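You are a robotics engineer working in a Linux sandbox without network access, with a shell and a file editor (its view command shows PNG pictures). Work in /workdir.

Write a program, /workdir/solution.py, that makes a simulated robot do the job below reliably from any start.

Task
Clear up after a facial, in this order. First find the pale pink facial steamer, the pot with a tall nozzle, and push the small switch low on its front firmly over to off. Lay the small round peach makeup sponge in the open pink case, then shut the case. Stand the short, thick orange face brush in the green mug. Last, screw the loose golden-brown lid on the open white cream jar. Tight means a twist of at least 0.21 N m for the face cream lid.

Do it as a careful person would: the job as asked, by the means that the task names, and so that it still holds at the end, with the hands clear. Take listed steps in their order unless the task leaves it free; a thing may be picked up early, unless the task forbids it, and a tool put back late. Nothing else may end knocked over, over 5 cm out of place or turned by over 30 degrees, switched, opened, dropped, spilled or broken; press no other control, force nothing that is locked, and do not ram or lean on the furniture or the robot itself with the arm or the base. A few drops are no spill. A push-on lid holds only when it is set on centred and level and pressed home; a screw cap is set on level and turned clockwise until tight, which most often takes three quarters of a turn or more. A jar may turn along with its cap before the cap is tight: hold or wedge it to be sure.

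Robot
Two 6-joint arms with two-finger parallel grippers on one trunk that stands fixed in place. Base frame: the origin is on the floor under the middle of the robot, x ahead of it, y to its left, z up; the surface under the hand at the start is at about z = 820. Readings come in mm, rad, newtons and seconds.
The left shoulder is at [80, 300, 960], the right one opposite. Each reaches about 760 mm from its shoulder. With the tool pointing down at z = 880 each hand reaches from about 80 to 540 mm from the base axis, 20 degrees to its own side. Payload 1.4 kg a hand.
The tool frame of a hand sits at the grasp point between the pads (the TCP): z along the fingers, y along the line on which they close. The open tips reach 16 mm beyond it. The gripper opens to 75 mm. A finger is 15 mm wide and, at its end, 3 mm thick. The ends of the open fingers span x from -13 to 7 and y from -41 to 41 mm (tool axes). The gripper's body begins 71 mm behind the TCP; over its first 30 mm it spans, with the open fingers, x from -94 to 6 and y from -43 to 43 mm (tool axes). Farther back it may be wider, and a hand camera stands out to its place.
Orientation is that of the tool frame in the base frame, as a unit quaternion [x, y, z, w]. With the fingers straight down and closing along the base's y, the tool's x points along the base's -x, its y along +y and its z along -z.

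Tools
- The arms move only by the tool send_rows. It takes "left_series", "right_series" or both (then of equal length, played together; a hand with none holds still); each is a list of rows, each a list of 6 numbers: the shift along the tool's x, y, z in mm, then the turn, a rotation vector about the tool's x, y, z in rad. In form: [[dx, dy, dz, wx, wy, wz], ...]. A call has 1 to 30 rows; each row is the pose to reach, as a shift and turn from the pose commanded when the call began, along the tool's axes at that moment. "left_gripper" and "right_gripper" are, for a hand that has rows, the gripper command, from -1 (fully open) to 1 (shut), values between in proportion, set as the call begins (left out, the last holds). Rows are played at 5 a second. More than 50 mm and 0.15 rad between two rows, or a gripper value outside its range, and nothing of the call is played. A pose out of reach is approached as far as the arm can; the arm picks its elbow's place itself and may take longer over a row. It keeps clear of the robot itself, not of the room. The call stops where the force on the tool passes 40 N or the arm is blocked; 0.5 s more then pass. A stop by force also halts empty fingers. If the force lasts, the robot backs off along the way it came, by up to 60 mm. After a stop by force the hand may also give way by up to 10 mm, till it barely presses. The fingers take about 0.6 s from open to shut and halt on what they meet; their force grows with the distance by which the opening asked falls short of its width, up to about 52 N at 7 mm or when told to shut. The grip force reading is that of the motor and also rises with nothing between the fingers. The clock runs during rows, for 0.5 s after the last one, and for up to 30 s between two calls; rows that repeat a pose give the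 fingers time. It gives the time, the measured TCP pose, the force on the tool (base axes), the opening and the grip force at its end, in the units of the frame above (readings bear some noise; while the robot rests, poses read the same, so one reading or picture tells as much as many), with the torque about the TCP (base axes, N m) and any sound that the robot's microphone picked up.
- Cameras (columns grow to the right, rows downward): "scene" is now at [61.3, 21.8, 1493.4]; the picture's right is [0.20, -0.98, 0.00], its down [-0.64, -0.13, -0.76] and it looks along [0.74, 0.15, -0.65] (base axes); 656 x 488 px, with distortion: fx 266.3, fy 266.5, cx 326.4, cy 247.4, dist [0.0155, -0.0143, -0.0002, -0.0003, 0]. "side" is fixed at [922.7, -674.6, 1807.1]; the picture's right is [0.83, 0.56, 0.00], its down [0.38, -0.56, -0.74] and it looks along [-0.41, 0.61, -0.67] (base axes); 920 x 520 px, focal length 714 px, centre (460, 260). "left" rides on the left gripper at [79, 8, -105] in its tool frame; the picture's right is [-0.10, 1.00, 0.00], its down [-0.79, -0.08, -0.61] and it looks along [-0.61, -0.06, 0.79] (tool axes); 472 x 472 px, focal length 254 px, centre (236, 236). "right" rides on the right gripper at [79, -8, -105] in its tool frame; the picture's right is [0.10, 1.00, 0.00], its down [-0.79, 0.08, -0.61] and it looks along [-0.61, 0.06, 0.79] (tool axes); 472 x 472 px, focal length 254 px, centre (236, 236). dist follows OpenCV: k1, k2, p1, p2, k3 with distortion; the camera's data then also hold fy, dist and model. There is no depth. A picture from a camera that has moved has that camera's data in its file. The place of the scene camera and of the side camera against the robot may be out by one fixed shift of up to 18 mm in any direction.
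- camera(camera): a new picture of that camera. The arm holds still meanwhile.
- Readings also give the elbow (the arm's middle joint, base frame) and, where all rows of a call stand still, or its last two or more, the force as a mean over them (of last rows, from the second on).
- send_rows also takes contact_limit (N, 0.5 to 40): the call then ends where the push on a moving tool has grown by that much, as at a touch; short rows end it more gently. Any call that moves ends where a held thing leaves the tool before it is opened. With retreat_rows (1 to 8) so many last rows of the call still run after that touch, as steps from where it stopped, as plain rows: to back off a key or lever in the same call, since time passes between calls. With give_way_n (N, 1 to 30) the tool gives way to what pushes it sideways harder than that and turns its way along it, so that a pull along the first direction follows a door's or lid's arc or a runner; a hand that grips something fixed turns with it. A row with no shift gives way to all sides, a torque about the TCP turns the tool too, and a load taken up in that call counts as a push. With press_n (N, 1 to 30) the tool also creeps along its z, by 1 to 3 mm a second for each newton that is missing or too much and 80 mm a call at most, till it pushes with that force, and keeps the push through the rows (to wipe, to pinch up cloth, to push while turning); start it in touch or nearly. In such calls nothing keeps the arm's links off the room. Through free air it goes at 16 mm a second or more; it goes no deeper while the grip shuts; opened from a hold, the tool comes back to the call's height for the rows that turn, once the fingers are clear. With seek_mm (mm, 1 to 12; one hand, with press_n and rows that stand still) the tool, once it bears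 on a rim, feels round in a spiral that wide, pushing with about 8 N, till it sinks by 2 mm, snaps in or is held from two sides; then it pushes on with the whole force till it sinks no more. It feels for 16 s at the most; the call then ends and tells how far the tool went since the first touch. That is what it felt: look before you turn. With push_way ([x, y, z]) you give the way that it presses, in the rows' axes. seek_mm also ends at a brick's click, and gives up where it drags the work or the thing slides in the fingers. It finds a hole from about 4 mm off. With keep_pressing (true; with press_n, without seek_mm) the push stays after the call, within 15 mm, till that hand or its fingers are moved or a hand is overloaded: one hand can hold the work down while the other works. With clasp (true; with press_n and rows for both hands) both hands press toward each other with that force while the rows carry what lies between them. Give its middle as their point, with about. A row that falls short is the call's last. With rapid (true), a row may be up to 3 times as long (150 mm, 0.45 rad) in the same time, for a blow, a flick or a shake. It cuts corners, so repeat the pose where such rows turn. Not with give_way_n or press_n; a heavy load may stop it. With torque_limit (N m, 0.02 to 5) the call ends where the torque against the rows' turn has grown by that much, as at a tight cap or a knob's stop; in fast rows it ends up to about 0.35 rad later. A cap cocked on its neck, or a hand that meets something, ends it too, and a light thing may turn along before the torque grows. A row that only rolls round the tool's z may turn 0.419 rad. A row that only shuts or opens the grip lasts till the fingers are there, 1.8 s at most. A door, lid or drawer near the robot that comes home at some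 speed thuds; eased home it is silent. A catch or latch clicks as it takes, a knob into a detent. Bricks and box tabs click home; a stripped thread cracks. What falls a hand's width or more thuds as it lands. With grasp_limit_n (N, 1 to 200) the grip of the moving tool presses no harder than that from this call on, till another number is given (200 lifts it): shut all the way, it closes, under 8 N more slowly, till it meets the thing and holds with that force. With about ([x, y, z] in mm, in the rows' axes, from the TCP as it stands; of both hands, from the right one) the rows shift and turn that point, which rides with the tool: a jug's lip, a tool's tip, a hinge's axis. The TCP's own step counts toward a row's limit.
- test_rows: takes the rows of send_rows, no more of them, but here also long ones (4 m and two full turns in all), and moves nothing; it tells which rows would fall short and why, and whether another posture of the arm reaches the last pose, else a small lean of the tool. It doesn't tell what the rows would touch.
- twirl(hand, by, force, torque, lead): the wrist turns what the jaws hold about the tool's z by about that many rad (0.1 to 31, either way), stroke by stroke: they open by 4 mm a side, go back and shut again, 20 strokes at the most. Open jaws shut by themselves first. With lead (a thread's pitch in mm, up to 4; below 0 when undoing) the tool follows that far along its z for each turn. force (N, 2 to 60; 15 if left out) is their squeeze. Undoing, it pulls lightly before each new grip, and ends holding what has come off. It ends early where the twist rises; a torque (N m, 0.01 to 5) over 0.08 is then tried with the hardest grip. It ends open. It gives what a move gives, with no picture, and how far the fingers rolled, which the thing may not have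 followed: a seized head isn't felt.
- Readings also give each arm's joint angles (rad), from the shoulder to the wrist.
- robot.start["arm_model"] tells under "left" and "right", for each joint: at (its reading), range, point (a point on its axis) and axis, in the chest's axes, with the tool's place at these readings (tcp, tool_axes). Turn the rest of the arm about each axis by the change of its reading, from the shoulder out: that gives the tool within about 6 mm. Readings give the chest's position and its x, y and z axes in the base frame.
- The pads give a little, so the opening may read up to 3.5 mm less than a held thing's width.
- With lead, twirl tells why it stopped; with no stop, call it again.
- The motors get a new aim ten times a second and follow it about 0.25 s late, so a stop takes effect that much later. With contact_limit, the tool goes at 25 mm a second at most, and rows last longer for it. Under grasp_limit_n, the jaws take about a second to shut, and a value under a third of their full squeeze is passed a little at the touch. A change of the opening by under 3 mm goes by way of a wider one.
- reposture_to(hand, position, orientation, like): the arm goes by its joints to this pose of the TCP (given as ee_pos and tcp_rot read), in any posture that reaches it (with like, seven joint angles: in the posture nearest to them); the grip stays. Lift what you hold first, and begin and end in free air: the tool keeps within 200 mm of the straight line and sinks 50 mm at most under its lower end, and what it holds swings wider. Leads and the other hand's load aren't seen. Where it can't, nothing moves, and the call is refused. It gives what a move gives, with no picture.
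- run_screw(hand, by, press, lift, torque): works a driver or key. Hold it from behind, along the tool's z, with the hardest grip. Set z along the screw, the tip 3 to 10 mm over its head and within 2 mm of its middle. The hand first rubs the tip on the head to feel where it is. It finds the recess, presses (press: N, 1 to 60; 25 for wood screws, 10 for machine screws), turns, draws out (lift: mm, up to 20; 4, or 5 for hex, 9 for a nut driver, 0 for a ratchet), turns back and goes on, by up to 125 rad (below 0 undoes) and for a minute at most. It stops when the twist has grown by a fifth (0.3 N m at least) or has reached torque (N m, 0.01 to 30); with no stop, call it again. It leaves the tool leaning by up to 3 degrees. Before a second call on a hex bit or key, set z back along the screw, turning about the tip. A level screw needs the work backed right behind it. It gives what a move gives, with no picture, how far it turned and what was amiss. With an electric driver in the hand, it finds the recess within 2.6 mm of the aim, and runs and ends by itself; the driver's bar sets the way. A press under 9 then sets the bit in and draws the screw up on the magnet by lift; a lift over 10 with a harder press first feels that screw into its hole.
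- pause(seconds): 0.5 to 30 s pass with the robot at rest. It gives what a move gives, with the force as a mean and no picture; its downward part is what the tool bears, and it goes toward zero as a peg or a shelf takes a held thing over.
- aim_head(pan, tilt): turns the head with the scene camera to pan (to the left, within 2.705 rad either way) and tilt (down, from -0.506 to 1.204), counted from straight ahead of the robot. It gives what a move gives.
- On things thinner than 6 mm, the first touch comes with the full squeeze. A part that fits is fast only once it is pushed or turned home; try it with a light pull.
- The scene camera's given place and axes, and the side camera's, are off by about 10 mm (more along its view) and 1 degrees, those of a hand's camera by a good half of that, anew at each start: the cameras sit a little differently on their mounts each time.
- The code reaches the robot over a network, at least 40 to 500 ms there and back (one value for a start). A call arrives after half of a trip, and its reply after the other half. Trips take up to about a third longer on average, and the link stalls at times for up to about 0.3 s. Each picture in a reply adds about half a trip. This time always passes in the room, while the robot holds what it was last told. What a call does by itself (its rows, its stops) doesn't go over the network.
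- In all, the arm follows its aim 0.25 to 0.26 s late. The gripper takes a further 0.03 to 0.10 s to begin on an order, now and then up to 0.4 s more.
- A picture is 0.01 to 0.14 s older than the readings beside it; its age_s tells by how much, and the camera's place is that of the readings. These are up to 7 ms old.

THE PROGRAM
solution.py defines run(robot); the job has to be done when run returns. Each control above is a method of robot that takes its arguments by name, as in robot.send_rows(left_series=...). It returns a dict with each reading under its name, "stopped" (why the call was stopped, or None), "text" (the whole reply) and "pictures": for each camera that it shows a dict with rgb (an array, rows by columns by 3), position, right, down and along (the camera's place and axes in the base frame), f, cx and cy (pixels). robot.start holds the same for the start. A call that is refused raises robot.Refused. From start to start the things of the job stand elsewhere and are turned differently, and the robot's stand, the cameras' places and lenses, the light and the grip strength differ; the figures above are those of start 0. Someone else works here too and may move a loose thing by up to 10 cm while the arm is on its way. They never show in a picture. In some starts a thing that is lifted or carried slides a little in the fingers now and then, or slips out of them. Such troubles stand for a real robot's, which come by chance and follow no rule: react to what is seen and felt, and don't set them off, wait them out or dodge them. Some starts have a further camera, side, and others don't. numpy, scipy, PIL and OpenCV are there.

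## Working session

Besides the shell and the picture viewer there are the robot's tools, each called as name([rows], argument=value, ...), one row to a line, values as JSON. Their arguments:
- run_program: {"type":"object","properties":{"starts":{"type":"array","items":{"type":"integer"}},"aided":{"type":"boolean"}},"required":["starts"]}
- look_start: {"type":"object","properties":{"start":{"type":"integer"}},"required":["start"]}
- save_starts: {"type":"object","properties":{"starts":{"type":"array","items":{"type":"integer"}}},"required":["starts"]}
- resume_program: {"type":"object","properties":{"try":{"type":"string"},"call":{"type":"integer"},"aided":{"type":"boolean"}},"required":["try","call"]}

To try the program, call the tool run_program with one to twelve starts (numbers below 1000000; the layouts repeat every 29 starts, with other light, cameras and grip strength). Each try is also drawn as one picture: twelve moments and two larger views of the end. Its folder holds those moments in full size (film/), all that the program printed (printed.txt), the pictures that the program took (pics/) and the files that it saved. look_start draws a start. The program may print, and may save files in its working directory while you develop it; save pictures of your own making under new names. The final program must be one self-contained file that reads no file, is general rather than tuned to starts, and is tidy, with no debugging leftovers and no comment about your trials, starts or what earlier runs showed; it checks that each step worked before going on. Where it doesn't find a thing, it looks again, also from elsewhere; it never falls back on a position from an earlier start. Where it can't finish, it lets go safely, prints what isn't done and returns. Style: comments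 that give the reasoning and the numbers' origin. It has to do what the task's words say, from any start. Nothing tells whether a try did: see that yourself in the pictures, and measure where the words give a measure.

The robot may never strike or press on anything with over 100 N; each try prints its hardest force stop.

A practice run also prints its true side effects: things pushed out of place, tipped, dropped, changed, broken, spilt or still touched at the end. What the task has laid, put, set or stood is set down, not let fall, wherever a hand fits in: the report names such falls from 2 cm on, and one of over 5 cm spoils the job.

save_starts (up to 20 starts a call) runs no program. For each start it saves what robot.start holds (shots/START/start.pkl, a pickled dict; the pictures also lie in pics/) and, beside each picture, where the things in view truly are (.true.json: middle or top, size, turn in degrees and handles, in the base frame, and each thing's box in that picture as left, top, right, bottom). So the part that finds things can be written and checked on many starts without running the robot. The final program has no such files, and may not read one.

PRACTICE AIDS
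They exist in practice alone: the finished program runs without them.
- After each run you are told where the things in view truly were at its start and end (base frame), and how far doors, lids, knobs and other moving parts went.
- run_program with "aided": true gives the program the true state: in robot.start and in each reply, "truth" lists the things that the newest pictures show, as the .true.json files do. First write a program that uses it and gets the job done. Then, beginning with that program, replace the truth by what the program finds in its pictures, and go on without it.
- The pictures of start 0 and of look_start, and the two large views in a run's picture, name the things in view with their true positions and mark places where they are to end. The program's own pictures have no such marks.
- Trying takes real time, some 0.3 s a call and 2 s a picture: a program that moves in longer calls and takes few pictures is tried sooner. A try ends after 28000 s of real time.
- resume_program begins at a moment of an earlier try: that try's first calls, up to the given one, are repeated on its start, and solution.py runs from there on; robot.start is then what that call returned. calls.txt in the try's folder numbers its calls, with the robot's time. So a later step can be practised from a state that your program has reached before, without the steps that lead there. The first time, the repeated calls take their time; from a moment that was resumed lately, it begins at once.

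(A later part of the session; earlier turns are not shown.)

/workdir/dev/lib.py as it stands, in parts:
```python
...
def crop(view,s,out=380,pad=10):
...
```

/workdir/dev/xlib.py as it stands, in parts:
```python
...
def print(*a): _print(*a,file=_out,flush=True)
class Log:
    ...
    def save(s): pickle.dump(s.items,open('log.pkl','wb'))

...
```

run_program(starts=[312,313,314,315,316,317,318,319,320,321,322,323])

```text
start 312: the program ran to its end; ended at 466 s after 231 calls; force stops 0; side effects: none; picture: runs/044_start312/film.png
truly, at the start (base frame, mm): steamer switch middle [726.0, 165.0, 836.0], turned to 9.0 degrees (shut -9.0, open 9.0); makeup sponge middle [610.0, 30.0, 834.0]; travel soap case top [589.0, -67.0, 823.0], turned 154.0 degrees; travel soap case lid middle [571.0, -103.0, 892.0], turned to 100.0 degrees (shut 0.0, open 140.0); silicone face brush middle [475.0, 311.0, 879.0], turned -158.0 degrees; mint mug top [404.0, 476.0, 824.0], turned 16.0 degrees; face cream jar middle [421.0, 180.0, 843.0], turned -120.0 degrees; electric toothbrush middle [419.0, -380.0, 840.0], turned -90.0 degrees; mouthwash bottle middle [450.0, -450.0, 904.0], turned -90.0 degrees; tooth mug middle [419.0, 480.0, 869.0], turned 16.0 degrees; mouthwash cap middle [450.0, -450.0, 982.0], turned -90.0 degrees; electric toothbrush middle [429.0, -495.0, 840.0], turned -90.0 degrees; face cream lid middle [470.0, 90.0, 826.0], turned -90.0 degrees; nail polish cap middle [650.0, -200.0, 858.0], turned -90.0 degrees; folded glasses middle [650.0, 420.0, 841.0], turned -85.0 degrees; nail polish bottle middle [650.0, -200.0, 837.0], turned -90.0 degrees
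truly, at the end (base frame, mm): steamer switch middle [726.0, 165.0, 836.0], turned to -9.0 degrees (shut -9.0, open 9.0); makeup sponge middle [594.0, -68.0, 838.0]; travel soap case top [592.0, -64.0, 823.0], turned 153.0 degrees; travel soap case lid middle [592.0, -64.0, 859.0], turned to -0.0 degrees (shut 0.0, open 140.0); silicone face brush middle [404.0, 476.0, 883.0], turned -128.0 degrees; mint mug top [404.0, 476.0, 824.0], turned 16.0 degrees; face cream jar middle [416.0, 175.0, 843.0], turned -130.0 degrees; tooth mug middle [419.0, 480.0, 869.0], turned 16.0 degrees; mouthwash cap middle [450.0, -450.0, 982.0], turned -90.0 degrees; mouthwash bottle middle [450.0, -450.0, 904.0], turned -90.0 degrees; toothbrush middle [450.0, -651.0, 827.0], turned -90.0 degrees; electric toothbrush middle [429.0, -495.0, 840.0], turned -90.0 degrees
truly, parts that move: steamer switch turns from -9 (shut) to 9 (open) degrees: 9 at the start, -9 to 9 on the way, -9 at the end; travel soap case lid turns from 0 (shut) to 140 (open) degrees: 100 at the start, -0 to 100 on the way, -0 at the end; left bench drawer slides from 0 (shut) to 400 (open) mm: 0 at the start, 0 to 0 on the way, 0 at the end; middle bench drawer slides from 0 (shut) to 400 (open) mm: 0 at the start, 0 to 0 on the way, 0 at the end; steamer nozzle turns from 0 (shut) to 45 (open) degrees: -0 at the start, -0 to -0 on the way, -0 at the end; UV start key slides from 0 (shut) to 3 (open) mm: -0 at the start, -0 to -0 on the way, -0 at the end; toothbrush key slides from 0 (shut) to 3 (open) mm: 0.3 at the start, 0.3 to 0.3 on the way, 0.3 at the end
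All done.  The lid bore a twist of 0.32 N m.

start 313: the program ran to its end; ended at 450 s after 214 calls; force stops 0; side effects: none; picture: runs/044_start313/film.png
truly, at the start (base frame, mm): steamer switch middle [726.0, 165.0, 836.0], turned to 9.0 degrees (shut -9.0, open 9.0); makeup sponge middle [610.0, 30.0, 834.0]; travel soap case top [441.0, -21.0, 823.0], turned 25.0 degrees; travel soap case lid middle [424.0, 16.0, 892.0], turned to 100.0 degrees (shut 0.0, open 140.0); silicone face brush middle [557.0, 180.0, 879.0], turned 127.0 degrees; mint mug top [469.0, 514.0, 824.0], turned 27.0 degrees; face cream jar middle [560.0, 99.0, 843.0], turned -68.0 degrees; electric toothbrush middle [419.0, -380.0, 840.0], turned -90.0 degrees; mouthwash bottle middle [450.0, -450.0, 904.0], turned -90.0 degrees; mouthwash cap middle [450.0, -450.0, 982.0], turned -90.0 degrees; electric toothbrush middle [429.0, -495.0, 840.0], turned -90.0 degrees; face cream lid middle [470.0, 90.0, 826.0], turned -90.0 degrees; tooth mug middle [483.0, 521.0, 869.0], turned 27.0 degrees; nail polish cap middle [650.0, -200.0, 858.0], turned -90.0 degrees; hand soap bottle middle [520.0, -550.0, 886.0], turned -90.0 degrees; folded glasses middle [650.0, 420.0, 841.0], turned -85.0 degrees
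truly, at the end (base frame, mm): steamer switch middle [726.0, 165.0, 836.0], turned to -9.0 degrees (shut -9.0, open 9.0); makeup sponge middle [443.0, -22.0, 838.0]; travel soap case top [442.0, -23.0, 823.0], turned 26.0 degrees; travel soap case lid middle [442.0, -23.0, 859.0], turned to -0.0 degrees (shut 0.0, open 140.0); silicone face brush middle [470.0, 516.0, 883.0], turned -173.0 degrees; mint mug top [469.0, 514.0, 824.0], turned 27.0 degrees; face cream jar middle [558.0, 101.0, 843.0], turned -82.0 degrees; mouthwash cap middle [450.0, -450.0, 982.0], turned -90.0 degrees; mouthwash bottle middle [450.0, -450.0, 904.0], turned -90.0 degrees; tooth mug middle [483.0, 521.0, 869.0], turned 27.0 degrees; toothbrush middle [450.0, -651.0, 827.0], turned -90.0 degrees; electric toothbrush middle [429.0, -495.0, 840.0], turned -90.0 degrees
truly, parts that move: steamer switch turns from -9 (shut) to 9 (open) degrees: 9 at the start, -9 to 9 on the way, -9 at the end; travel soap case lid turns from 0 (shut) to 140 (open) degrees: 100 at the start, -0 to 100 on the way, -0 at the end; left bench drawer slides from 0 (shut) to 400 (open) mm: 0 at the start, 0 to 0 on the way, 0 at the end; steamer nozzle turns from 0 (shut) to 45 (open) degrees: -0 at the start, -0 to -0 on the way, -0 at the end; UV start key slides from 0 (shut) to 3 (open) mm: -0 at the start, -0 to -0 on the way, -0 at the end; middle bench drawer slides from 0 (shut) to 400 (open) mm: 0 at the start, 0 to 0 on the way, 0 at the end; ultrasonic start key slides from 0 (shut) to 3 (open) mm: -0 at the start, -0 to -0 on the way, -0 at the end; hand soap pump slides from 0 (shut) to 12 (open) mm: -0 at the start, -0 to -0 on the way, -0 at the end
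All done.  The lid bore a twist of 0.35 N m.

start 314: the program ran to its end; ended at 366 s after 170 calls; force stops 0; side effects: none; picture: runs/044_start314/film.png
truly, at the start (base frame, mm): steamer switch middle [726.0, 265.0, 836.0], turned to 9.0 degrees (shut -9.0, open 9.0); makeup sponge middle [610.0, 130.0, 834.0]; travel soap case top [372.0, 31.0, 823.0], turned 20.0 degrees; travel soap case lid middle [358.0, 69.0, 892.0], turned to 100.0 degrees (shut 0.0, open 140.0); silicone face brush middle [551.0, 468.0, 879.0], turned 136.0 degrees; mint mug top [404.0, 559.0, 824.0], turned -27.0 degrees; face cream jar middle [412.0, 364.0, 843.0], turned -141.0 degrees; mouthwash bottle middle [450.0, -350.0, 904.0], turned -90.0 degrees; electric toothbrush middle [419.0, -280.0, 840.0], turned -90.0 degrees; face cream lid middle [470.0, 190.0, 826.0], turned -90.0 degrees; electric toothbrush middle [429.0, -395.0, 840.0], turned -90.0 degrees; hand soap bottle middle [520.0, -450.0, 886.0], turned -90.0 degrees; hand soap pump middle [509.0, -450.0, 975.0], slid to -0.0 (shut 0.0, open 12.0); tooth mug middle [418.0, 552.0, 869.0], turned -27.0 degrees; travel soap case middle [372.0, 31.0, 838.0], turned 20.0 degrees; toothbrush middle [450.0, -551.0, 827.0], turned -90.0 degrees
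truly, at the end (base frame, mm): steamer switch middle [726.0, 265.0, 836.0], turned to -9.0 degrees (shut -9.0, open 9.0); makeup sponge middle [368.0, 31.0, 838.0]; travel soap case top [365.0, 26.0, 823.0], turned 19.0 degrees; travel soap case lid middle [365.0, 25.0, 859.0], turned to -0.0 degrees (shut 0.0, open 140.0); silicone face brush middle [404.0, 560.0, 883.0], turned 157.0 degrees; mint mug top [404.0, 559.0, 824.0], turned -27.0 degrees; face cream jar middle [423.0, 364.0, 843.0], turned -148.0 degrees; tooth mug middle [418.0, 552.0, 869.0], turned -27.0 degrees; face cream lid middle [423.0, 364.0, 864.0], turned 114.0 degrees; toothbrush middle [450.0, -551.0, 827.0], turned -90.0 degrees; mouthwash cap middle [450.0, -350.0, 982.0], turned -90.0 degrees
truly, parts that move: steamer switch turns from -9 (shut) to 9 (open) degrees: 9 at the start, -9 to 9 on the way, -9 at the end; travel soap case lid turns from 0 (shut) to 140 (open) degrees: 100 at the start, -0 to 100.1 on the way, -0 at the end; hand soap pump slides from 0 (shut) to 12 (open) mm: -0 at the start, -0 to -0 on the way, -0 at the end; left bench drawer slides from 0 (shut) to 400 (open) mm: 0 at the start, 0 to 0 on the way, 0 at the end; UV start key slides from 0 (shut) to 3 (open) mm: -0 at the start, -0 to -0 on the way, -0 at the end; middle bench drawer slides from 0 (shut) to 400 (open) mm: 0 at the start, 0 to 0 on the way, 0 at the end; steamer nozzle turns from 0 (shut) to 45 (open) degrees: -0 at the start, -0 to -0 on the way, -0 at the end; ultrasonic start key slides from 0 (shut) to 3 (open) mm: -0 at the start, -0 to -0 on the way, -0 at the end
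All done.  The lid bore a twist of 0.32 N m.

start 315: the program ran to its end; ended at 418 s after 233 calls; force stops 0; side effects: none; picture: runs/044_start315/film.png
truly, at the start (base frame, mm): steamer switch middle [726.0, 215.0, 836.0], turned to 9.0 degrees (shut -9.0, open 9.0); makeup sponge middle [610.0, 80.0, 834.0]; travel soap case top [404.0, 43.0, 823.0], turned 167.0 degrees; travel soap case lid middle [395.0, 3.0, 892.0], turned to 100.0 degrees (shut 0.0, open 140.0); silicone face brush middle [655.0, 309.0, 879.0], turned -119.0 degrees; mint mug top [525.0, 457.0, 824.0], turned 115.0 degrees; face cream jar middle [556.0, 322.0, 843.0], turned 58.0 degrees; electric toothbrush middle [419.0, -330.0, 840.0], turned -90.0 degrees; mouthwash bottle middle [450.0, -400.0, 904.0], turned -90.0 degrees; mouthwash cap middle [450.0, -400.0, 982.0], turned -90.0 degrees; electric toothbrush middle [429.0, -445.0, 840.0], turned -90.0 degrees; face cream lid middle [470.0, 140.0, 826.0], turned -90.0 degrees; tooth mug middle [518.0, 471.0, 869.0], turned 115.0 degrees; hand soap bottle middle [520.0, -500.0, 886.0], turned -90.0 degrees; hand soap pump middle [509.0, -500.0, 975.0], slid to -0.0 (shut 0.0, open 12.0); travel soap case middle [404.0, 43.0, 838.0], turned 167.0 degrees
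truly, at the end (base frame, mm): steamer switch middle [726.0, 215.0, 836.0], turned to -9.0 degrees (shut -9.0, open 9.0); makeup sponge middle [403.0, 43.0, 838.0]; travel soap case top [404.0, 44.0, 823.0], turned 167.0 degrees; travel soap case lid middle [404.0, 45.0, 859.0], turned to -0.0 degrees (shut 0.0, open 140.0); silicone face brush middle [524.0, 457.0, 883.0], turned -79.0 degrees; mint mug top [525.0, 457.0, 824.0], turned 115.0 degrees; face cream jar middle [552.0, 319.0, 843.0], turned 53.0 degrees; mouthwash cap middle [450.0, -400.0, 982.0], turned -90.0 degrees; mouthwash bottle middle [450.0, -400.0, 904.0], turned -90.0 degrees; toothbrush middle [450.0, -601.0, 827.0], turned -90.0 degrees; hand soap pump middle [509.0, -500.0, 975.0], slid to -0.0 (shut 0.0, open 12.0); electric toothbrush middle [429.0, -445.0, 840.0], turned -90.0 degrees; hand soap bottle middle [520.0, -500.0, 886.0], turned -90.0 degrees
truly, parts that move: steamer switch turns from -9 (shut) to 9 (open) degrees: 9 at the start, -9 to 9 on the way, -9 at the end; travel soap case lid turns from 0 (shut) to 140 (open) degrees: 100 at the start, 0 to 100 on the way, -0 at the end; hand soap pump slides from 0 (shut) to 12 (open) mm: -0 at the start, -0 to -0 on the way, -0 at the end; left bench drawer slides from 0 (shut) to 400 (open) mm: 0 at the start, 0 to 0 on the way, 0 at the end; UV start key slides from 0 (shut) to 3 (open) mm: -0 at the start, -0 to -0 on the way, -0 at the end; steamer nozzle turns from 0 (shut) to 45 (open) degrees: -0 at the start, -0 to -0 on the way, -0 at the end; middle bench drawer slides from 0 (shut) to 400 (open) mm: 0 at the start, 0 to 0 on the way, 0 at the end; UV steriliser lid turns from 0 (shut) to 100 (open) degrees: -0 at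 the start, -0 to -0 on the way, -0 at the end
All done.  The lid bore a twist of 0.28 N m.

start 316: the program ran to its end; ended at 329 s after 177 calls; force stops 0; side effects: none; picture: runs/044_start316/film.png
truly, at the start (base frame, mm): steamer switch middle [676.0, 165.0, 836.0], turned to 9.0 degrees (shut -9.0, open 9.0); makeup sponge middle [560.0, 30.0, 834.0]; travel soap case top [402.0, -30.0, 823.0], turned -164.0 degrees; travel soap case lid middle [413.0, -69.0, 892.0], turned to 100.0 degrees (shut 0.0, open 140.0); silicone face brush middle [460.0, 318.0, 879.0], turned -44.0 degrees; face cream jar middle [371.0, 230.0, 843.0], turned 37.0 degrees; electric toothbrush middle [369.0, -380.0, 840.0], turned -90.0 degrees; mouthwash bottle middle [400.0, -450.0, 904.0], turned -90.0 degrees; mouthwash cap middle [400.0, -450.0, 982.0], turned -90.0 degrees; electric toothbrush middle [379.0, -495.0, 840.0], turned -90.0 degrees; tooth mug middle [388.0, 510.0, 869.0], turned 159.0 degrees; face cream lid middle [420.0, 90.0, 826.0], turned -90.0 degrees; nail polish cap middle [600.0, -200.0, 858.0], turned -90.0 degrees; folded glasses middle [600.0, 420.0, 841.0], turned -85.0 degrees; nail polish bottle middle [600.0, -200.0, 837.0], turned -90.0 degrees; hand soap bottle middle [470.0, -550.0, 886.0], turned -90.0 degrees
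truly, at the end (base frame, mm): steamer switch middle [676.0, 165.0, 836.0], turned to -9.0 degrees (shut -9.0, open 9.0); makeup sponge middle [401.0, -29.0, 838.0]; travel soap case top [401.0, -28.0, 823.0], turned -164.0 degrees; travel soap case lid middle [401.0, -27.0, 859.0], turned to -0.0 degrees (shut 0.0, open 140.0); silicone face brush middle [402.0, 504.0, 883.0], turned -4.0 degrees; mint mug top [403.0, 504.0, 824.0], turned 159.0 degrees; face cream jar middle [374.0, 227.0, 843.0], turned 35.0 degrees; mouthwash cap middle [400.0, -450.0, 982.0], turned -90.0 degrees; mouthwash bottle middle [400.0, -450.0, 904.0], turned -90.0 degrees; tooth mug middle [388.0, 510.0, 869.0], turned 159.0 degrees; toothbrush middle [400.0, -651.0, 827.0], turned -90.0 degrees; electric toothbrush middle [379.0, -495.0, 840.0], turned -90.0 degrees; hand soap bottle middle [470.0, -550.0, 886.0], turned -90.0 degrees; electric toothbrush middle [369.0, -380.0, 840.0], turned -90.0 degrees
truly, parts that move: steamer switch turns from -9 (shut) to 9 (open) degrees: 9 at the start, -9 to 9 on the way, -9 at the end; travel soap case lid turns from 0 (shut) to 140 (open) degrees: 100 at the start, 0 to 100 on the way, -0 at the end; left bench drawer slides from 0 (shut) to 400 (open) mm: 0 at the start, 0 to 0 on the way, 0 at the end; middle bench drawer slides from 0 (shut) to 400 (open) mm: 0 at the start, 0 to 0 on the way, 0 at the end; steamer nozzle turns from 0 (shut) to 45 (open) degrees: -0 at the start, -0 to -0 on the way, -0 at the end; UV start key slides from 0 (shut) to 3 (open) mm: -0 at the start, -0 to -0 on the way, -0 at the end; hand soap pump slides from 0 (shut) to 12 (open) mm: -0 at the start, -0 to -0 on the way, -0 at the end
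All done.  The lid bore a twist of 0.30 N m.

start 317: the program ran to its end; ended at 420 s after 193 calls; force stops 0; side effects: none; picture: runs/044_start317/film.png
truly, at the start (base frame, mm): steamer switch middle [726.0, 215.0, 836.0], turned to 9.0 degrees (shut -9.0, open 9.0); makeup sponge middle [610.0, 80.0, 834.0]; travel soap case top [514.0, 30.0, 823.0], turned 7.0 degrees; travel soap case lid middle [509.0, 70.0, 892.0], turned to 100.0 degrees (shut 0.0, open 140.0); silicone face brush middle [498.0, 463.0, 879.0], turned -21.0 degrees; face cream jar middle [351.0, 251.0, 843.0], turned 11.0 degrees; electric toothbrush middle [419.0, -330.0, 840.0], turned -90.0 degrees; mouthwash bottle middle [450.0, -400.0, 904.0], turned -90.0 degrees; mouthwash cap middle [450.0, -400.0, 982.0], turned -90.0 degrees; electric toothbrush middle [429.0, -445.0, 840.0], turned -90.0 degrees; face cream lid middle [470.0, 140.0, 826.0], turned -90.0 degrees; hand soap bottle middle [520.0, -500.0, 886.0], turned -90.0 degrees; hand soap pump middle [509.0, -500.0, 975.0], slid to -0.0 (shut 0.0, open 12.0); tooth mug middle [471.0, 560.0, 869.0], turned -159.0 degrees; nail polish cap middle [650.0, -150.0, 858.0], turned -90.0 degrees; travel soap case middle [514.0, 30.0, 838.0], turned 7.0 degrees
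truly, at the end (base frame, mm): steamer switch middle [726.0, 215.0, 836.0], turned to -9.0 degrees (shut -9.0, open 9.0); makeup sponge middle [517.0, 29.0, 838.0]; travel soap case top [516.0, 26.0, 823.0], turned 7.0 degrees; travel soap case lid middle [516.0, 25.0, 859.0], turned to -0.0 degrees (shut 0.0, open 140.0); silicone face brush middle [486.0, 567.0, 883.0], turned -71.0 degrees; mint mug top [486.0, 566.0, 824.0], turned -159.0 degrees; face cream jar middle [354.0, 242.0, 843.0], turned 3.0 degrees; mouthwash cap middle [450.0, -400.0, 982.0], turned -90.0 degrees; mouthwash bottle middle [450.0, -400.0, 904.0], turned -90.0 degrees; toothbrush middle [450.0, -601.0, 827.0], turned -90.0 degrees; tooth mug middle [471.0, 560.0, 869.0], turned -159.0 degrees; hand soap pump middle [509.0, -500.0, 975.0], slid to -0.0 (shut 0.0, open 12.0); face cream lid middle [354.0, 242.0, 864.0], turned 94.0 degrees
truly, parts that move: steamer switch turns from -9 (shut) to 9 (open) degrees: 9 at the start, -9 to 9 on the way, -9 at the end; travel soap case lid turns from 0 (shut) to 140 (open) degrees: 100 at the start, -0 to 100 on the way, -0 at the end; hand soap pump slides from 0 (shut) to 12 (open) mm: -0 at the start, -0 to -0 on the way, -0 at the end; left bench drawer slides from 0 (shut) to 400 (open) mm: 0 at the start, 0 to 0 on the way, 0 at the end; steamer nozzle turns from 0 (shut) to 45 (open) degrees: -0 at the start, -0 to -0 on the way, -0 at the end; UV start key slides from 0 (shut) to 3 (open) mm: -0 at the start, -0 to -0 on the way, -0 at the end; middle bench drawer slides from 0 (shut) to 400 (open) mm: 0 at the start, 0 to 0 on the way, 0 at the end; toothbrush key slides from 0 (shut) to 3 (open) mm: 0.3 at the start, 0.3 to 0.3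 on the way, 0.3 at the end
All done.  The lid bore a twist of 0.32 N m.

start 318: the program ran to its end; ended at 483 s after 236 calls; force stops 0; side effects: none; picture: runs/044_start318/film.png
truly, at the start (base frame, mm): steamer switch middle [776.0, 165.0, 836.0], turned to 9.0 degrees (shut -9.0, open 9.0); makeup sponge middle [660.0, 30.0, 834.0]; travel soap case top [610.0, -125.0, 823.0], turned 28.0 degrees; travel soap case lid middle [591.0, -89.0, 892.0], turned to 100.0 degrees (shut 0.0, open 140.0); silicone face brush middle [447.0, 343.0, 879.0], turned 53.0 degrees; mint mug top [548.0, 503.0, 824.0], turned 99.0 degrees; face cream jar middle [525.0, 229.0, 843.0], turned 145.0 degrees; electric toothbrush middle [469.0, -380.0, 840.0], turned -90.0 degrees; mouthwash bottle middle [500.0, -450.0, 904.0], turned -90.0 degrees; mouthwash cap middle [500.0, -450.0, 982.0], turned -90.0 degrees; electric toothbrush middle [479.0, -495.0, 840.0], turned -90.0 degrees; travel soap case middle [610.0, -125.0, 838.0], turned 28.0 degrees; face cream lid middle [520.0, 90.0, 826.0], turned -90.0 degrees; hand soap bottle middle [570.0, -550.0, 886.0], turned -90.0 degrees; hand soap pump middle [559.0, -550.0, 975.0], slid to -0.0 (shut 0.0, open 12.0); tooth mug middle [546.0, 518.0, 869.0], turned 99.0 degrees
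truly, at the end (base frame, mm): steamer switch middle [776.0, 165.0, 836.0], turned to -9.0 degrees (shut -9.0, open 9.0); makeup sponge middle [616.0, -124.0, 838.0]; travel soap case top [612.0, -127.0, 823.0], turned 28.0 degrees; travel soap case lid middle [612.0, -127.0, 859.0], turned to -0.0 degrees (shut 0.0, open 140.0); silicone face brush middle [548.0, 504.0, 883.0], turned 93.0 degrees; mint mug top [548.0, 503.0, 824.0], turned 99.0 degrees; face cream jar middle [522.0, 231.0, 843.0], turned 136.0 degrees; mouthwash cap middle [500.0, -450.0, 982.0], turned -90.0 degrees
truly, parts that move: steamer switch turns from -9 (shut) to 9 (open) degrees: 9 at the start, -9 to 9 on the way, -9 at the end; travel soap case lid turns from 0 (shut) to 140 (open) degrees: 100 at the start, -0 to 100 on the way, -0 at the end; hand soap pump slides from 0 (shut) to 12 (open) mm: -0 at the start, -0 to -0 on the way, -0 at the end; left bench drawer slides from 0 (shut) to 400 (open) mm: 0 at the start, 0 to 0 on the way, 0 at the end; ultrasonic start key slides from 0 (shut) to 3 (open) mm: -0 at the start, -0 to -0 on the way, -0 at the end; steamer nozzle turns from 0 (shut) to 45 (open) degrees: -0 at the start, -0 to -0 on the way, -0 at the end; UV start key slides from 0 (shut) to 3 (open) mm: -0 at the start, -0 to -0 on the way, -0 at the end; middle bench drawer slides from 0 (shut) to 400 (open) mm: 0 at the start, 0 to 0 on the way, 0 at the end
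All done.  The lid bore a twist of 0.34 N m.

start 319: the program ran to its end; ended at 357 s after 208 calls; force stops 0; side effects: none; picture: runs/044_start319/film.png
truly, at the start (base frame, mm): steamer switch middle [726.0, 165.0, 836.0], turned to 9.0 degrees (shut -9.0, open 9.0); makeup sponge middle [610.0, 30.0, 834.0]; travel soap case top [507.0, -102.0, 823.0], turned -140.0 degrees; travel soap case lid middle [533.0, -133.0, 892.0], turned to 100.0 degrees (shut 0.0, open 140.0); silicone face brush middle [509.0, 258.0, 879.0], turned -180.0 degrees; mint mug top [508.0, 537.0, 824.0], turned 56.0 degrees; face cream jar middle [417.0, 175.0, 843.0], turned 44.0 degrees; electric toothbrush middle [419.0, -380.0, 840.0], turned -90.0 degrees; mouthwash bottle middle [450.0, -450.0, 904.0], turned -90.0 degrees; mouthwash cap middle [450.0, -450.0, 982.0], turned -90.0 degrees; electric toothbrush middle [429.0, -495.0, 840.0], turned -90.0 degrees; face cream lid middle [470.0, 90.0, 826.0], turned -90.0 degrees; travel soap case middle [507.0, -102.0, 838.0], turned -140.0 degrees; tooth mug middle [517.0, 550.0, 869.0], turned 56.0 degrees; nail polish cap middle [650.0, -200.0, 858.0], turned -90.0 degrees; folded glasses middle [650.0, 420.0, 841.0], turned -85.0 degrees
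truly, at the end (base frame, mm): steamer switch middle [726.0, 165.0, 836.0], turned to -9.0 degrees (shut -9.0, open 9.0); makeup sponge middle [504.0, -101.0, 838.0]; travel soap case top [505.0, -100.0, 823.0], turned -141.0 degrees; travel soap case lid middle [505.0, -100.0, 859.0], turned to -0.0 degrees (shut 0.0, open 140.0); silicone face brush middle [507.0, 535.0, 883.0], turned -130.0 degrees; mint mug top [508.0, 537.0, 824.0], turned 56.0 degrees; face cream jar middle [404.0, 172.0, 843.0], turned 51.0 degrees; mouthwash cap middle [450.0, -450.0, 982.0], turned -90.0 degrees; mouthwash bottle middle [450.0, -450.0, 904.0], turned -90.0 degrees; toothbrush middle [450.0, -651.0, 827.0], turned -90.0 degrees
truly, parts that move: steamer switch turns from -9 (shut) to 9 (open) degrees: 9 at the start, -9 to 9 on the way, -9 at the end; travel soap case lid turns from 0 (shut) to 140 (open) degrees: 100 at the start, -0 to 100 on the way, -0 at the end; middle bench drawer slides from 0 (shut) to 400 (open) mm: 0 at the start, 0 to 0 on the way, 0 at the end; left bench drawer slides from 0 (shut) to 400 (open) mm: 0 at the start, 0 to 0 on the way, 0 at the end; ultrasonic start key slides from 0 (shut) to 3 (open) mm: -0 at the start, -0 to -0 on the way, -0 at the end; steamer nozzle turns from 0 (shut) to 45 (open) degrees: -0 at the start, -0 to -0 on the way, -0 at the end; UV start key slides from 0 (shut) to 3 (open) mm: -0 at the start, -0 to -0 on the way, -0 at the end
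All done.  The lid bore a twist of 0.32 N m.

start 320: the program ran to its end; ended at 447 s after 255 calls; force stops 0; side effects: none; picture: runs/044_start320/film.png
truly, at the start (base frame, mm): steamer switch middle [776.0, 115.0, 836.0], turned to 9.0 degrees (shut -9.0, open 9.0); makeup sponge middle [660.0, -20.0, 834.0]; travel soap case top [669.0, -133.0, 823.0], turned 63.0 degrees; travel soap case lid middle [633.0, -114.0, 892.0], turned to 100.0 degrees (shut 0.0, open 140.0); silicone face brush middle [629.0, 193.0, 879.0], turned -152.0 degrees; face cream jar middle [473.0, 139.0, 843.0], turned -84.0 degrees; tooth mug middle [451.0, 370.0, 869.0], turned -99.0 degrees; electric toothbrush middle [469.0, -430.0, 840.0], turned -90.0 degrees; mouthwash bottle middle [500.0, -500.0, 904.0], turned -90.0 degrees; mouthwash cap middle [500.0, -500.0, 982.0], turned -90.0 degrees; electric toothbrush middle [479.0, -545.0, 840.0], turned -90.0 degrees; nail polish cap middle [700.0, -250.0, 858.0], turned -90.0 degrees; nail polish bottle middle [700.0, -250.0, 837.0], turned -90.0 degrees; middle bench drawer middle [610.0, -201.0, 669.0], slid to 0.0 (shut 0.0, open 400.0); travel soap case middle [669.0, -133.0, 838.0], turned 63.0 degrees; face cream lid middle [520.0, 40.0, 826.0], turned -90.0 degrees
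truly, at the end (base frame, mm): steamer switch middle [776.0, 115.0, 836.0], turned to -9.0 degrees (shut -9.0, open 9.0); makeup sponge middle [675.0, -133.0, 838.0]; travel soap case top [673.0, -134.0, 823.0], turned 63.0 degrees; travel soap case lid middle [673.0, -134.0, 859.0], turned to -0.0 degrees (shut 0.0, open 140.0); silicone face brush middle [450.0, 384.0, 883.0], turned -118.0 degrees; face cream jar middle [472.0, 135.0, 843.0], turned -86.0 degrees; mouthwash cap middle [500.0, -500.0, 982.0], turned -90.0 degrees; mouthwash bottle middle [500.0, -500.0, 904.0], turned -90.0 degrees; tooth mug middle [451.0, 370.0, 869.0], turned -99.0 degrees
truly, parts that move: steamer switch turns from -9 (shut) to 9 (open) degrees: 9 at the start, -9 to 9 on the way, -9 at the end; travel soap case lid turns from 0 (shut) to 140 (open) degrees: 100 at the start, -0 to 100 on the way, -0 at the end; middle bench drawer slides from 0 (shut) to 400 (open) mm: 0 at the start, 0 to 0 on the way, 0 at the end; hand soap pump slides from 0 (shut) to 12 (open) mm: -0 at the start, -0 to -0 on the way, -0 at the end; left bench drawer slides from 0 (shut) to 400 (open) mm: 0 at the start, 0 to 0 on the way, 0 at the end; UV start key slides from 0 (shut) to 3 (open) mm: -0 at the start, -0 to -0 on the way, -0 at the end; steamer nozzle turns from 0 (shut) to 45 (open) degrees: -0 at the start, -0 to -0 on the way, -0 at the end; toothbrush key slides from 0 (shut) to 3 (open) mm: 0.3 at the start, 0.3 to 0.3 on the way, 0.3 at the end
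All done.  The lid bore a twist of 0.28 N m.

start 321: the program ran to its end; ended at 396 s after 224 calls; force stops 0; side effects: none; picture: runs/044_start321/film.png
truly, at the start (base frame, mm): steamer switch middle [726.0, 165.0, 836.0], turned to 9.0 degrees (shut -9.0, open 9.0); makeup sponge middle [610.0, 30.0, 834.0]; travel soap case top [480.0, -116.0, 823.0], turned 171.0 degrees; travel soap case lid middle [474.0, -156.0, 892.0], turned to 100.0 degrees (shut 0.0, open 140.0); silicone face brush middle [602.0, 211.0, 879.0], turned 157.0 degrees; mint mug top [406.0, 471.0, 824.0], turned -166.0 degrees; face cream jar middle [449.0, 242.0, 843.0], turned 109.0 degrees; electric toothbrush middle [419.0, -380.0, 840.0], turned -90.0 degrees; mouthwash bottle middle [450.0, -450.0, 904.0], turned -90.0 degrees; tooth mug middle [391.0, 467.0, 869.0], turned -166.0 degrees; mouthwash cap middle [450.0, -450.0, 982.0], turned -90.0 degrees; travel soap case middle [480.0, -116.0, 838.0], turned 171.0 degrees; electric toothbrush middle [429.0, -495.0, 840.0], turned -90.0 degrees; face cream lid middle [470.0, 90.0, 826.0], turned -90.0 degrees; nail polish cap middle [650.0, -200.0, 858.0], turned -90.0 degrees; folded glasses middle [650.0, 420.0, 841.0], turned -85.0 degrees
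truly, at the end (base frame, mm): steamer switch middle [726.0, 165.0, 836.0], turned to -9.0 degrees (shut -9.0, open 9.0); makeup sponge middle [480.0, -118.0, 838.0]; travel soap case top [481.0, -115.0, 823.0], turned 171.0 degrees; travel soap case lid middle [481.0, -114.0, 859.0], turned to 0.1 degrees (shut 0.0, open 140.0); silicone face brush middle [403.0, 470.0, 883.0], turned -163.0 degrees; mint mug top [406.0, 471.0, 824.0], turned -166.0 degrees; face cream jar middle [447.0, 240.0, 843.0], turned 111.0 degrees; mouthwash cap middle [450.0, -450.0, 982.0], turned -90.0 degrees; tooth mug middle [391.0, 467.0, 869.0], turned -166.0 degrees; mouthwash bottle middle [450.0, -450.0, 904.0], turned -90.0 degrees; hand soap pump middle [509.0, -550.0, 975.0], slid to -0.0 (shut 0.0, open 12.0); toothbrush middle [450.0, -651.0, 827.0], turned -90.0 degrees; electric toothbrush middle [429.0, -495.0, 840.0], turned -90.0 degrees; hand soap bottle middle [520.0, -550.0, 886.0], turned -90.0 degrees
truly, parts that move: steamer switch turns from -9 (shut) to 9 (open) degrees: 9 at the start, -9 to 9 on the way, -9 at the end; travel soap case lid turns from 0 (shut) to 140 (open) degrees: 100 at the start, 0.1 to 100 on the way, 0.1 at the end; hand soap pump slides from 0 (shut) to 12 (open) mm: -0 at the start, -0 to -0 on the way, -0 at the end; left bench drawer slides from 0 (shut) to 400 (open) mm: 0 at the start, 0 to 0 on the way, 0 at the end; UV start key slides from 0 (shut) to 3 (open) mm: -0 at the start, -0 to -0 on the way, -0 at the end; steamer nozzle turns from 0 (shut) to 45 (open) degrees: -0 at the start, -0 to -0 on the way, -0 at the end; middle bench drawer slides from 0 (shut) to 400 (open) mm: 0 at the start, 0 to 0 on the way, 0 at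 the end
All done.  The lid bore a twist of 0.30 N m.

start 322: the program ran to its end; ended at 384 s after 204 calls; force stops 0; side effects: none; picture: runs/044_start322/film.png
truly, at the start (base frame, mm): steamer switch middle [676.0, 115.0, 836.0], turned to 9.0 degrees (shut -9.0, open 9.0); makeup sponge middle [560.0, -20.0, 834.0]; travel soap case top [452.0, -202.0, 823.0], turned -156.0 degrees; travel soap case lid middle [469.0, -239.0, 892.0], turned to 100.0 degrees (shut 0.0, open 140.0); silicone face brush middle [389.0, 261.0, 879.0], turned -34.0 degrees; mint mug top [485.0, 519.0, 824.0], turned -159.0 degrees; face cream jar middle [452.0, 174.0, 843.0], turned 166.0 degrees; folded glasses middle [600.0, 370.0, 841.0], turned -85.0 degrees; electric toothbrush middle [369.0, -430.0, 840.0], turned -90.0 degrees; travel soap case middle [452.0, -202.0, 838.0], turned -156.0 degrees; tooth mug middle [470.0, 513.0, 869.0], turned -159.0 degrees; mouthwash bottle middle [400.0, -500.0, 904.0], turned -90.0 degrees; left bench drawer middle [510.0, 346.0, 669.0], slid to 0.0 (shut 0.0, open 400.0); comb middle [715.0, 260.0, 822.0], turned -82.0 degrees; jade bangle middle [705.0, 390.0, 825.0], turned -90.0 degrees; mouthwash cap middle [400.0, -500.0, 982.0], turned -90.0 degrees
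truly, at the end (base frame, mm): steamer switch middle [677.0, 115.0, 836.0], turned to -9.0 degrees (shut -9.0, open 9.0); makeup sponge middle [453.0, -200.0, 838.0]; travel soap case top [451.0, -199.0, 823.0], turned -157.0 degrees; travel soap case lid middle [451.0, -199.0, 859.0], turned to -0.0 degrees (shut 0.0, open 140.0); silicone face brush middle [482.0, 519.0, 883.0], turned 16.0 degrees; mint mug top [485.0, 519.0, 824.0], turned -159.0 degrees; face cream jar middle [450.0, 177.0, 843.0], turned 166.0 degrees; mouthwash cap middle [400.0, -500.0, 982.0], turned -90.0 degrees; mouthwash bottle middle [400.0, -500.0, 904.0], turned -90.0 degrees; hand soap pump middle [459.0, -600.0, 975.0], slid to -0.0 (shut 0.0, open 12.0); electric toothbrush middle [379.0, -545.0, 840.0], turned -90.0 degrees; toothbrush middle [400.0, -701.0, 827.0], turned -90.0 degrees; electric toothbrush middle [369.0, -430.0, 840.0], turned -90.0 degrees; hand soap bottle middle [470.0, -600.0, 886.0], turned -90.0 degrees; tooth mug middle [470.0, 513.0, 869.0], turned -159.0 degrees
truly, parts that move: steamer switch turns from -9 (shut) to 9 (open) degrees: 9 at the start, -9 to 9 on the way, -9 at the end; travel soap case lid turns from 0 (shut) to 140 (open) degrees: 100 at the start, -0 to 100 on the way, -0 at the end; left bench drawer slides from 0 (shut) to 400 (open) mm: 0 at the start, 0 to 0 on the way, 0 at the end; hand soap pump slides from 0 (shut) to 12 (open) mm: -0 at the start, -0 to -0 on the way, -0 at the end; ultrasonic start key slides from 0 (shut) to 3 (open) mm: -0 at the start, -0 to -0 on the way, -0 at the end; middle bench drawer slides from 0 (shut) to 400 (open) mm: 0 at the start, 0 to 0 on the way, 0 at the end; UV start key slides from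 0 (shut) to 3 (open) mm: -0 at the start, -0 to -0 on the way, -0 at the end; steamer nozzle turns from 0 (shut) to 45 (open) degrees: -0 at the start, -0 to -0 on the way, -0 at the end
All done.  The lid bore a twist of 0.30 N m.

start 323: the program ran to its end; ended at 391 s after 217 calls; force stops 0; side effects: none; picture: runs/044_start323/film.png
truly, at the start (base frame, mm): steamer switch middle [676.0, 165.0, 836.0], turned to 9.0 degrees (shut -9.0, open 9.0); makeup sponge middle [560.0, 30.0, 834.0]; travel soap case top [423.0, -95.0, 823.0], turned -151.0 degrees; travel soap case lid middle [443.0, -131.0, 892.0], turned to 100.0 degrees (shut 0.0, open 140.0); silicone face brush middle [536.0, 180.0, 879.0], turned 2.0 degrees; mint mug top [402.0, 423.0, 824.0], turned -31.0 degrees; face cream jar middle [465.0, 173.0, 843.0], turned -83.0 degrees; electric toothbrush middle [369.0, -380.0, 840.0], turned -90.0 degrees; tooth mug middle [415.0, 415.0, 869.0], turned -31.0 degrees; mouthwash bottle middle [400.0, -450.0, 904.0], turned -90.0 degrees; mouthwash cap middle [400.0, -450.0, 982.0], turned -90.0 degrees; electric toothbrush middle [379.0, -495.0, 840.0], turned -90.0 degrees; travel soap case middle [423.0, -95.0, 838.0], turned -151.0 degrees; face cream lid middle [420.0, 90.0, 826.0], turned -90.0 degrees; nail polish cap middle [600.0, -200.0, 858.0], turned -90.0 degrees; nail polish bottle middle [600.0, -200.0, 837.0], turned -90.0 degrees
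truly, at the end (base frame, mm): steamer switch middle [676.0, 165.0, 836.0], turned to -9.0 degrees (shut -9.0, open 9.0); makeup sponge middle [421.0, -94.0, 838.0]; travel soap case top [422.0, -93.0, 823.0], turned -152.0 degrees; travel soap case lid middle [422.0, -93.0, 859.0], turned to -0.0 degrees (shut 0.0, open 140.0); silicone face brush middle [401.0, 422.0, 883.0], turned 22.0 degrees; face cream jar middle [462.0, 172.0, 843.0], turned -87.0 degrees; mouthwash bottle middle [400.0, -450.0, 904.0], turned -90.0 degrees; tooth mug middle [415.0, 415.0, 869.0], turned -31.0 degrees; toothbrush middle [400.0, -651.0, 827.0], turned -90.0 degrees; electric toothbrush middle [379.0, -495.0, 840.0], turned -90.0 degrees; electric toothbrush middle [369.0, -380.0, 840.0], turned -90.0 degrees
truly, parts that move: steamer switch turns from -9 (shut) to 9 (open) degrees: 9 at the start, -9 to 9 on the way, -9 at the end; travel soap case lid turns from 0 (shut) to 140 (open) degrees: 100 at the start, -0 to 100 on the way, -0 at the end; left bench drawer slides from 0 (shut) to 400 (open) mm: 0 at the start, 0 to 0 on the way, 0 at the end; steamer nozzle turns from 0 (shut) to 45 (open) degrees: -0 at the start, -0 to -0 on the way, -0 at the end; UV start key slides from 0 (shut) to 3 (open) mm: -0 at the start, -0 to -0 on the way, -0 at the end; middle bench drawer slides from 0 (shut) to 400 (open) mm: 0 at the start, 0 to 0 on the way, 0 at the end; UV steriliser lid turns from 0 (shut) to 100 (open) degrees: -0 at the start, -0 to -0 on the way, -0 at the end
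All done.  The lid bore a twist of 0.29 N m.
```

```bash
cd /workdir && cat > dev/ends.py <<'EOF'
import glob,sys
from PIL import Image, ImageDraw
ds=sorted(glob.glob(f'runs/{sys.argv[1]}_*'))
W,H=480,270
im=Image.new('RGB',(3*W,((len(ds)+2)//3)*H))
for i,d in enumerate(ds):
    f=sorted(glob.glob(d+'/film/*.png'))[-1]; a=Image.open(f).convert('RGB'); w,h=a.size
    c=a.crop((int(w*.2),int(h*.18),int(w*.8),int(h*.18+w*.6*H/W))).resize((W,H),Image.LANCZOS)
    ImageDraw.Draw(c).text((4,4),d[-3:],fill=(255,255,0)); im.paste(c,((i%3)*W,(i//3)*H))
im.save('v/ends.png'); print(a.size)
EOF
python3 dev/ends.py 044
```

```text
(640, 400)
```

View /workdir/v/ends.png

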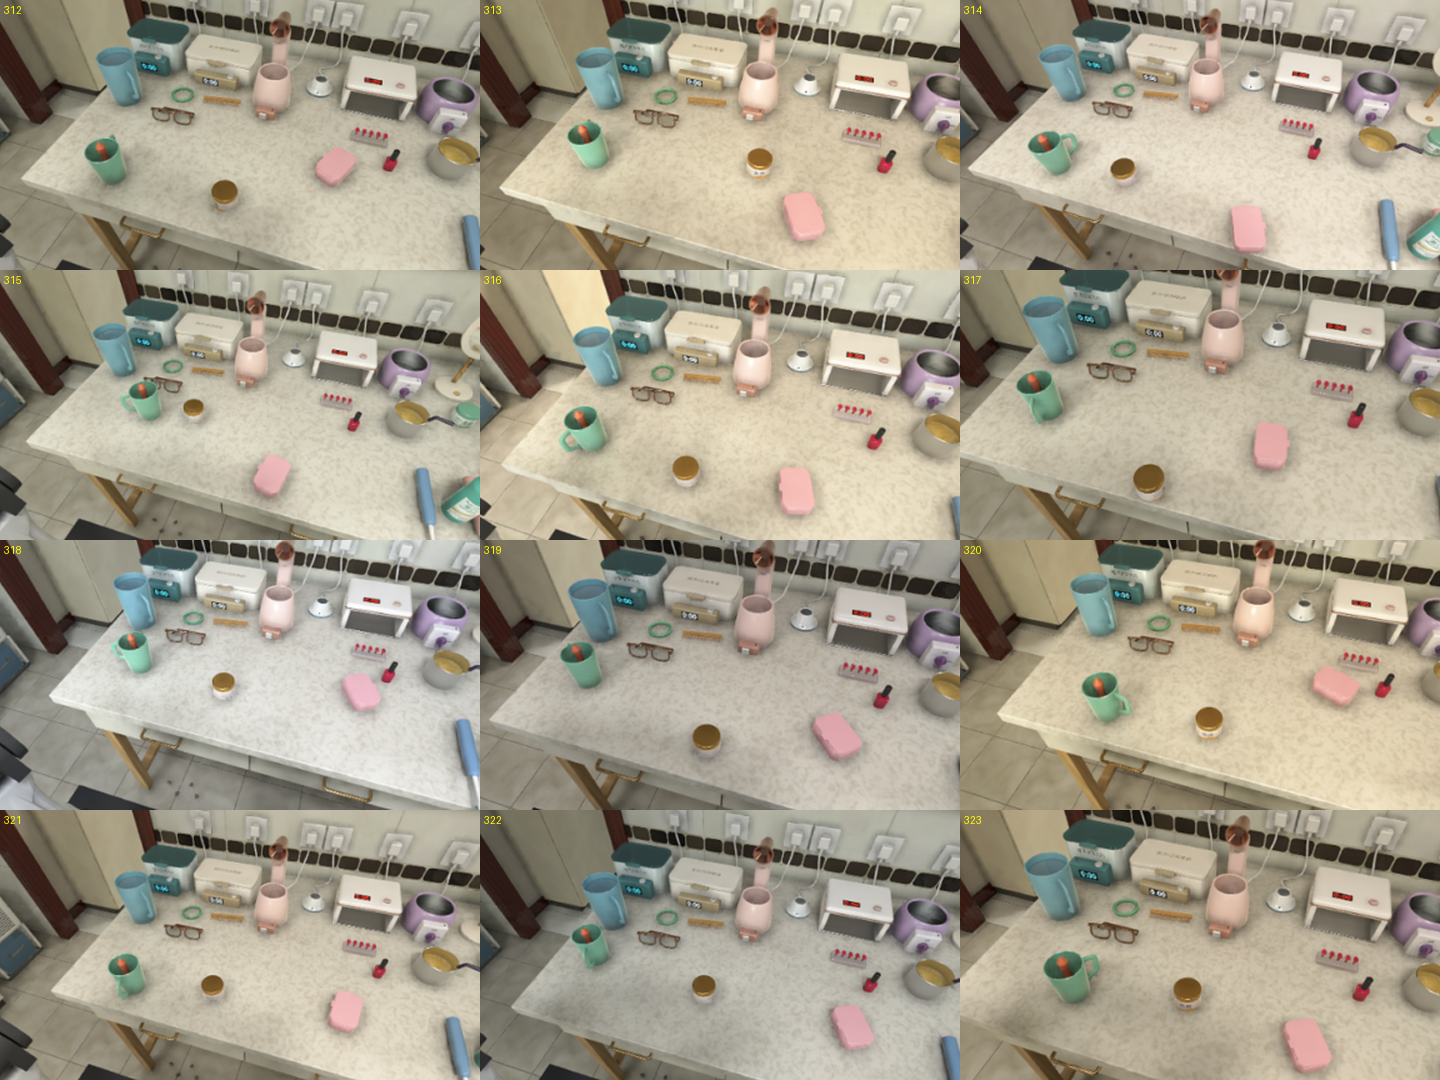

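```bash
cd /workdir; md5sum solution.py
```

```text
ac60450a9453f5164005659cec553ccb  solution.py
```

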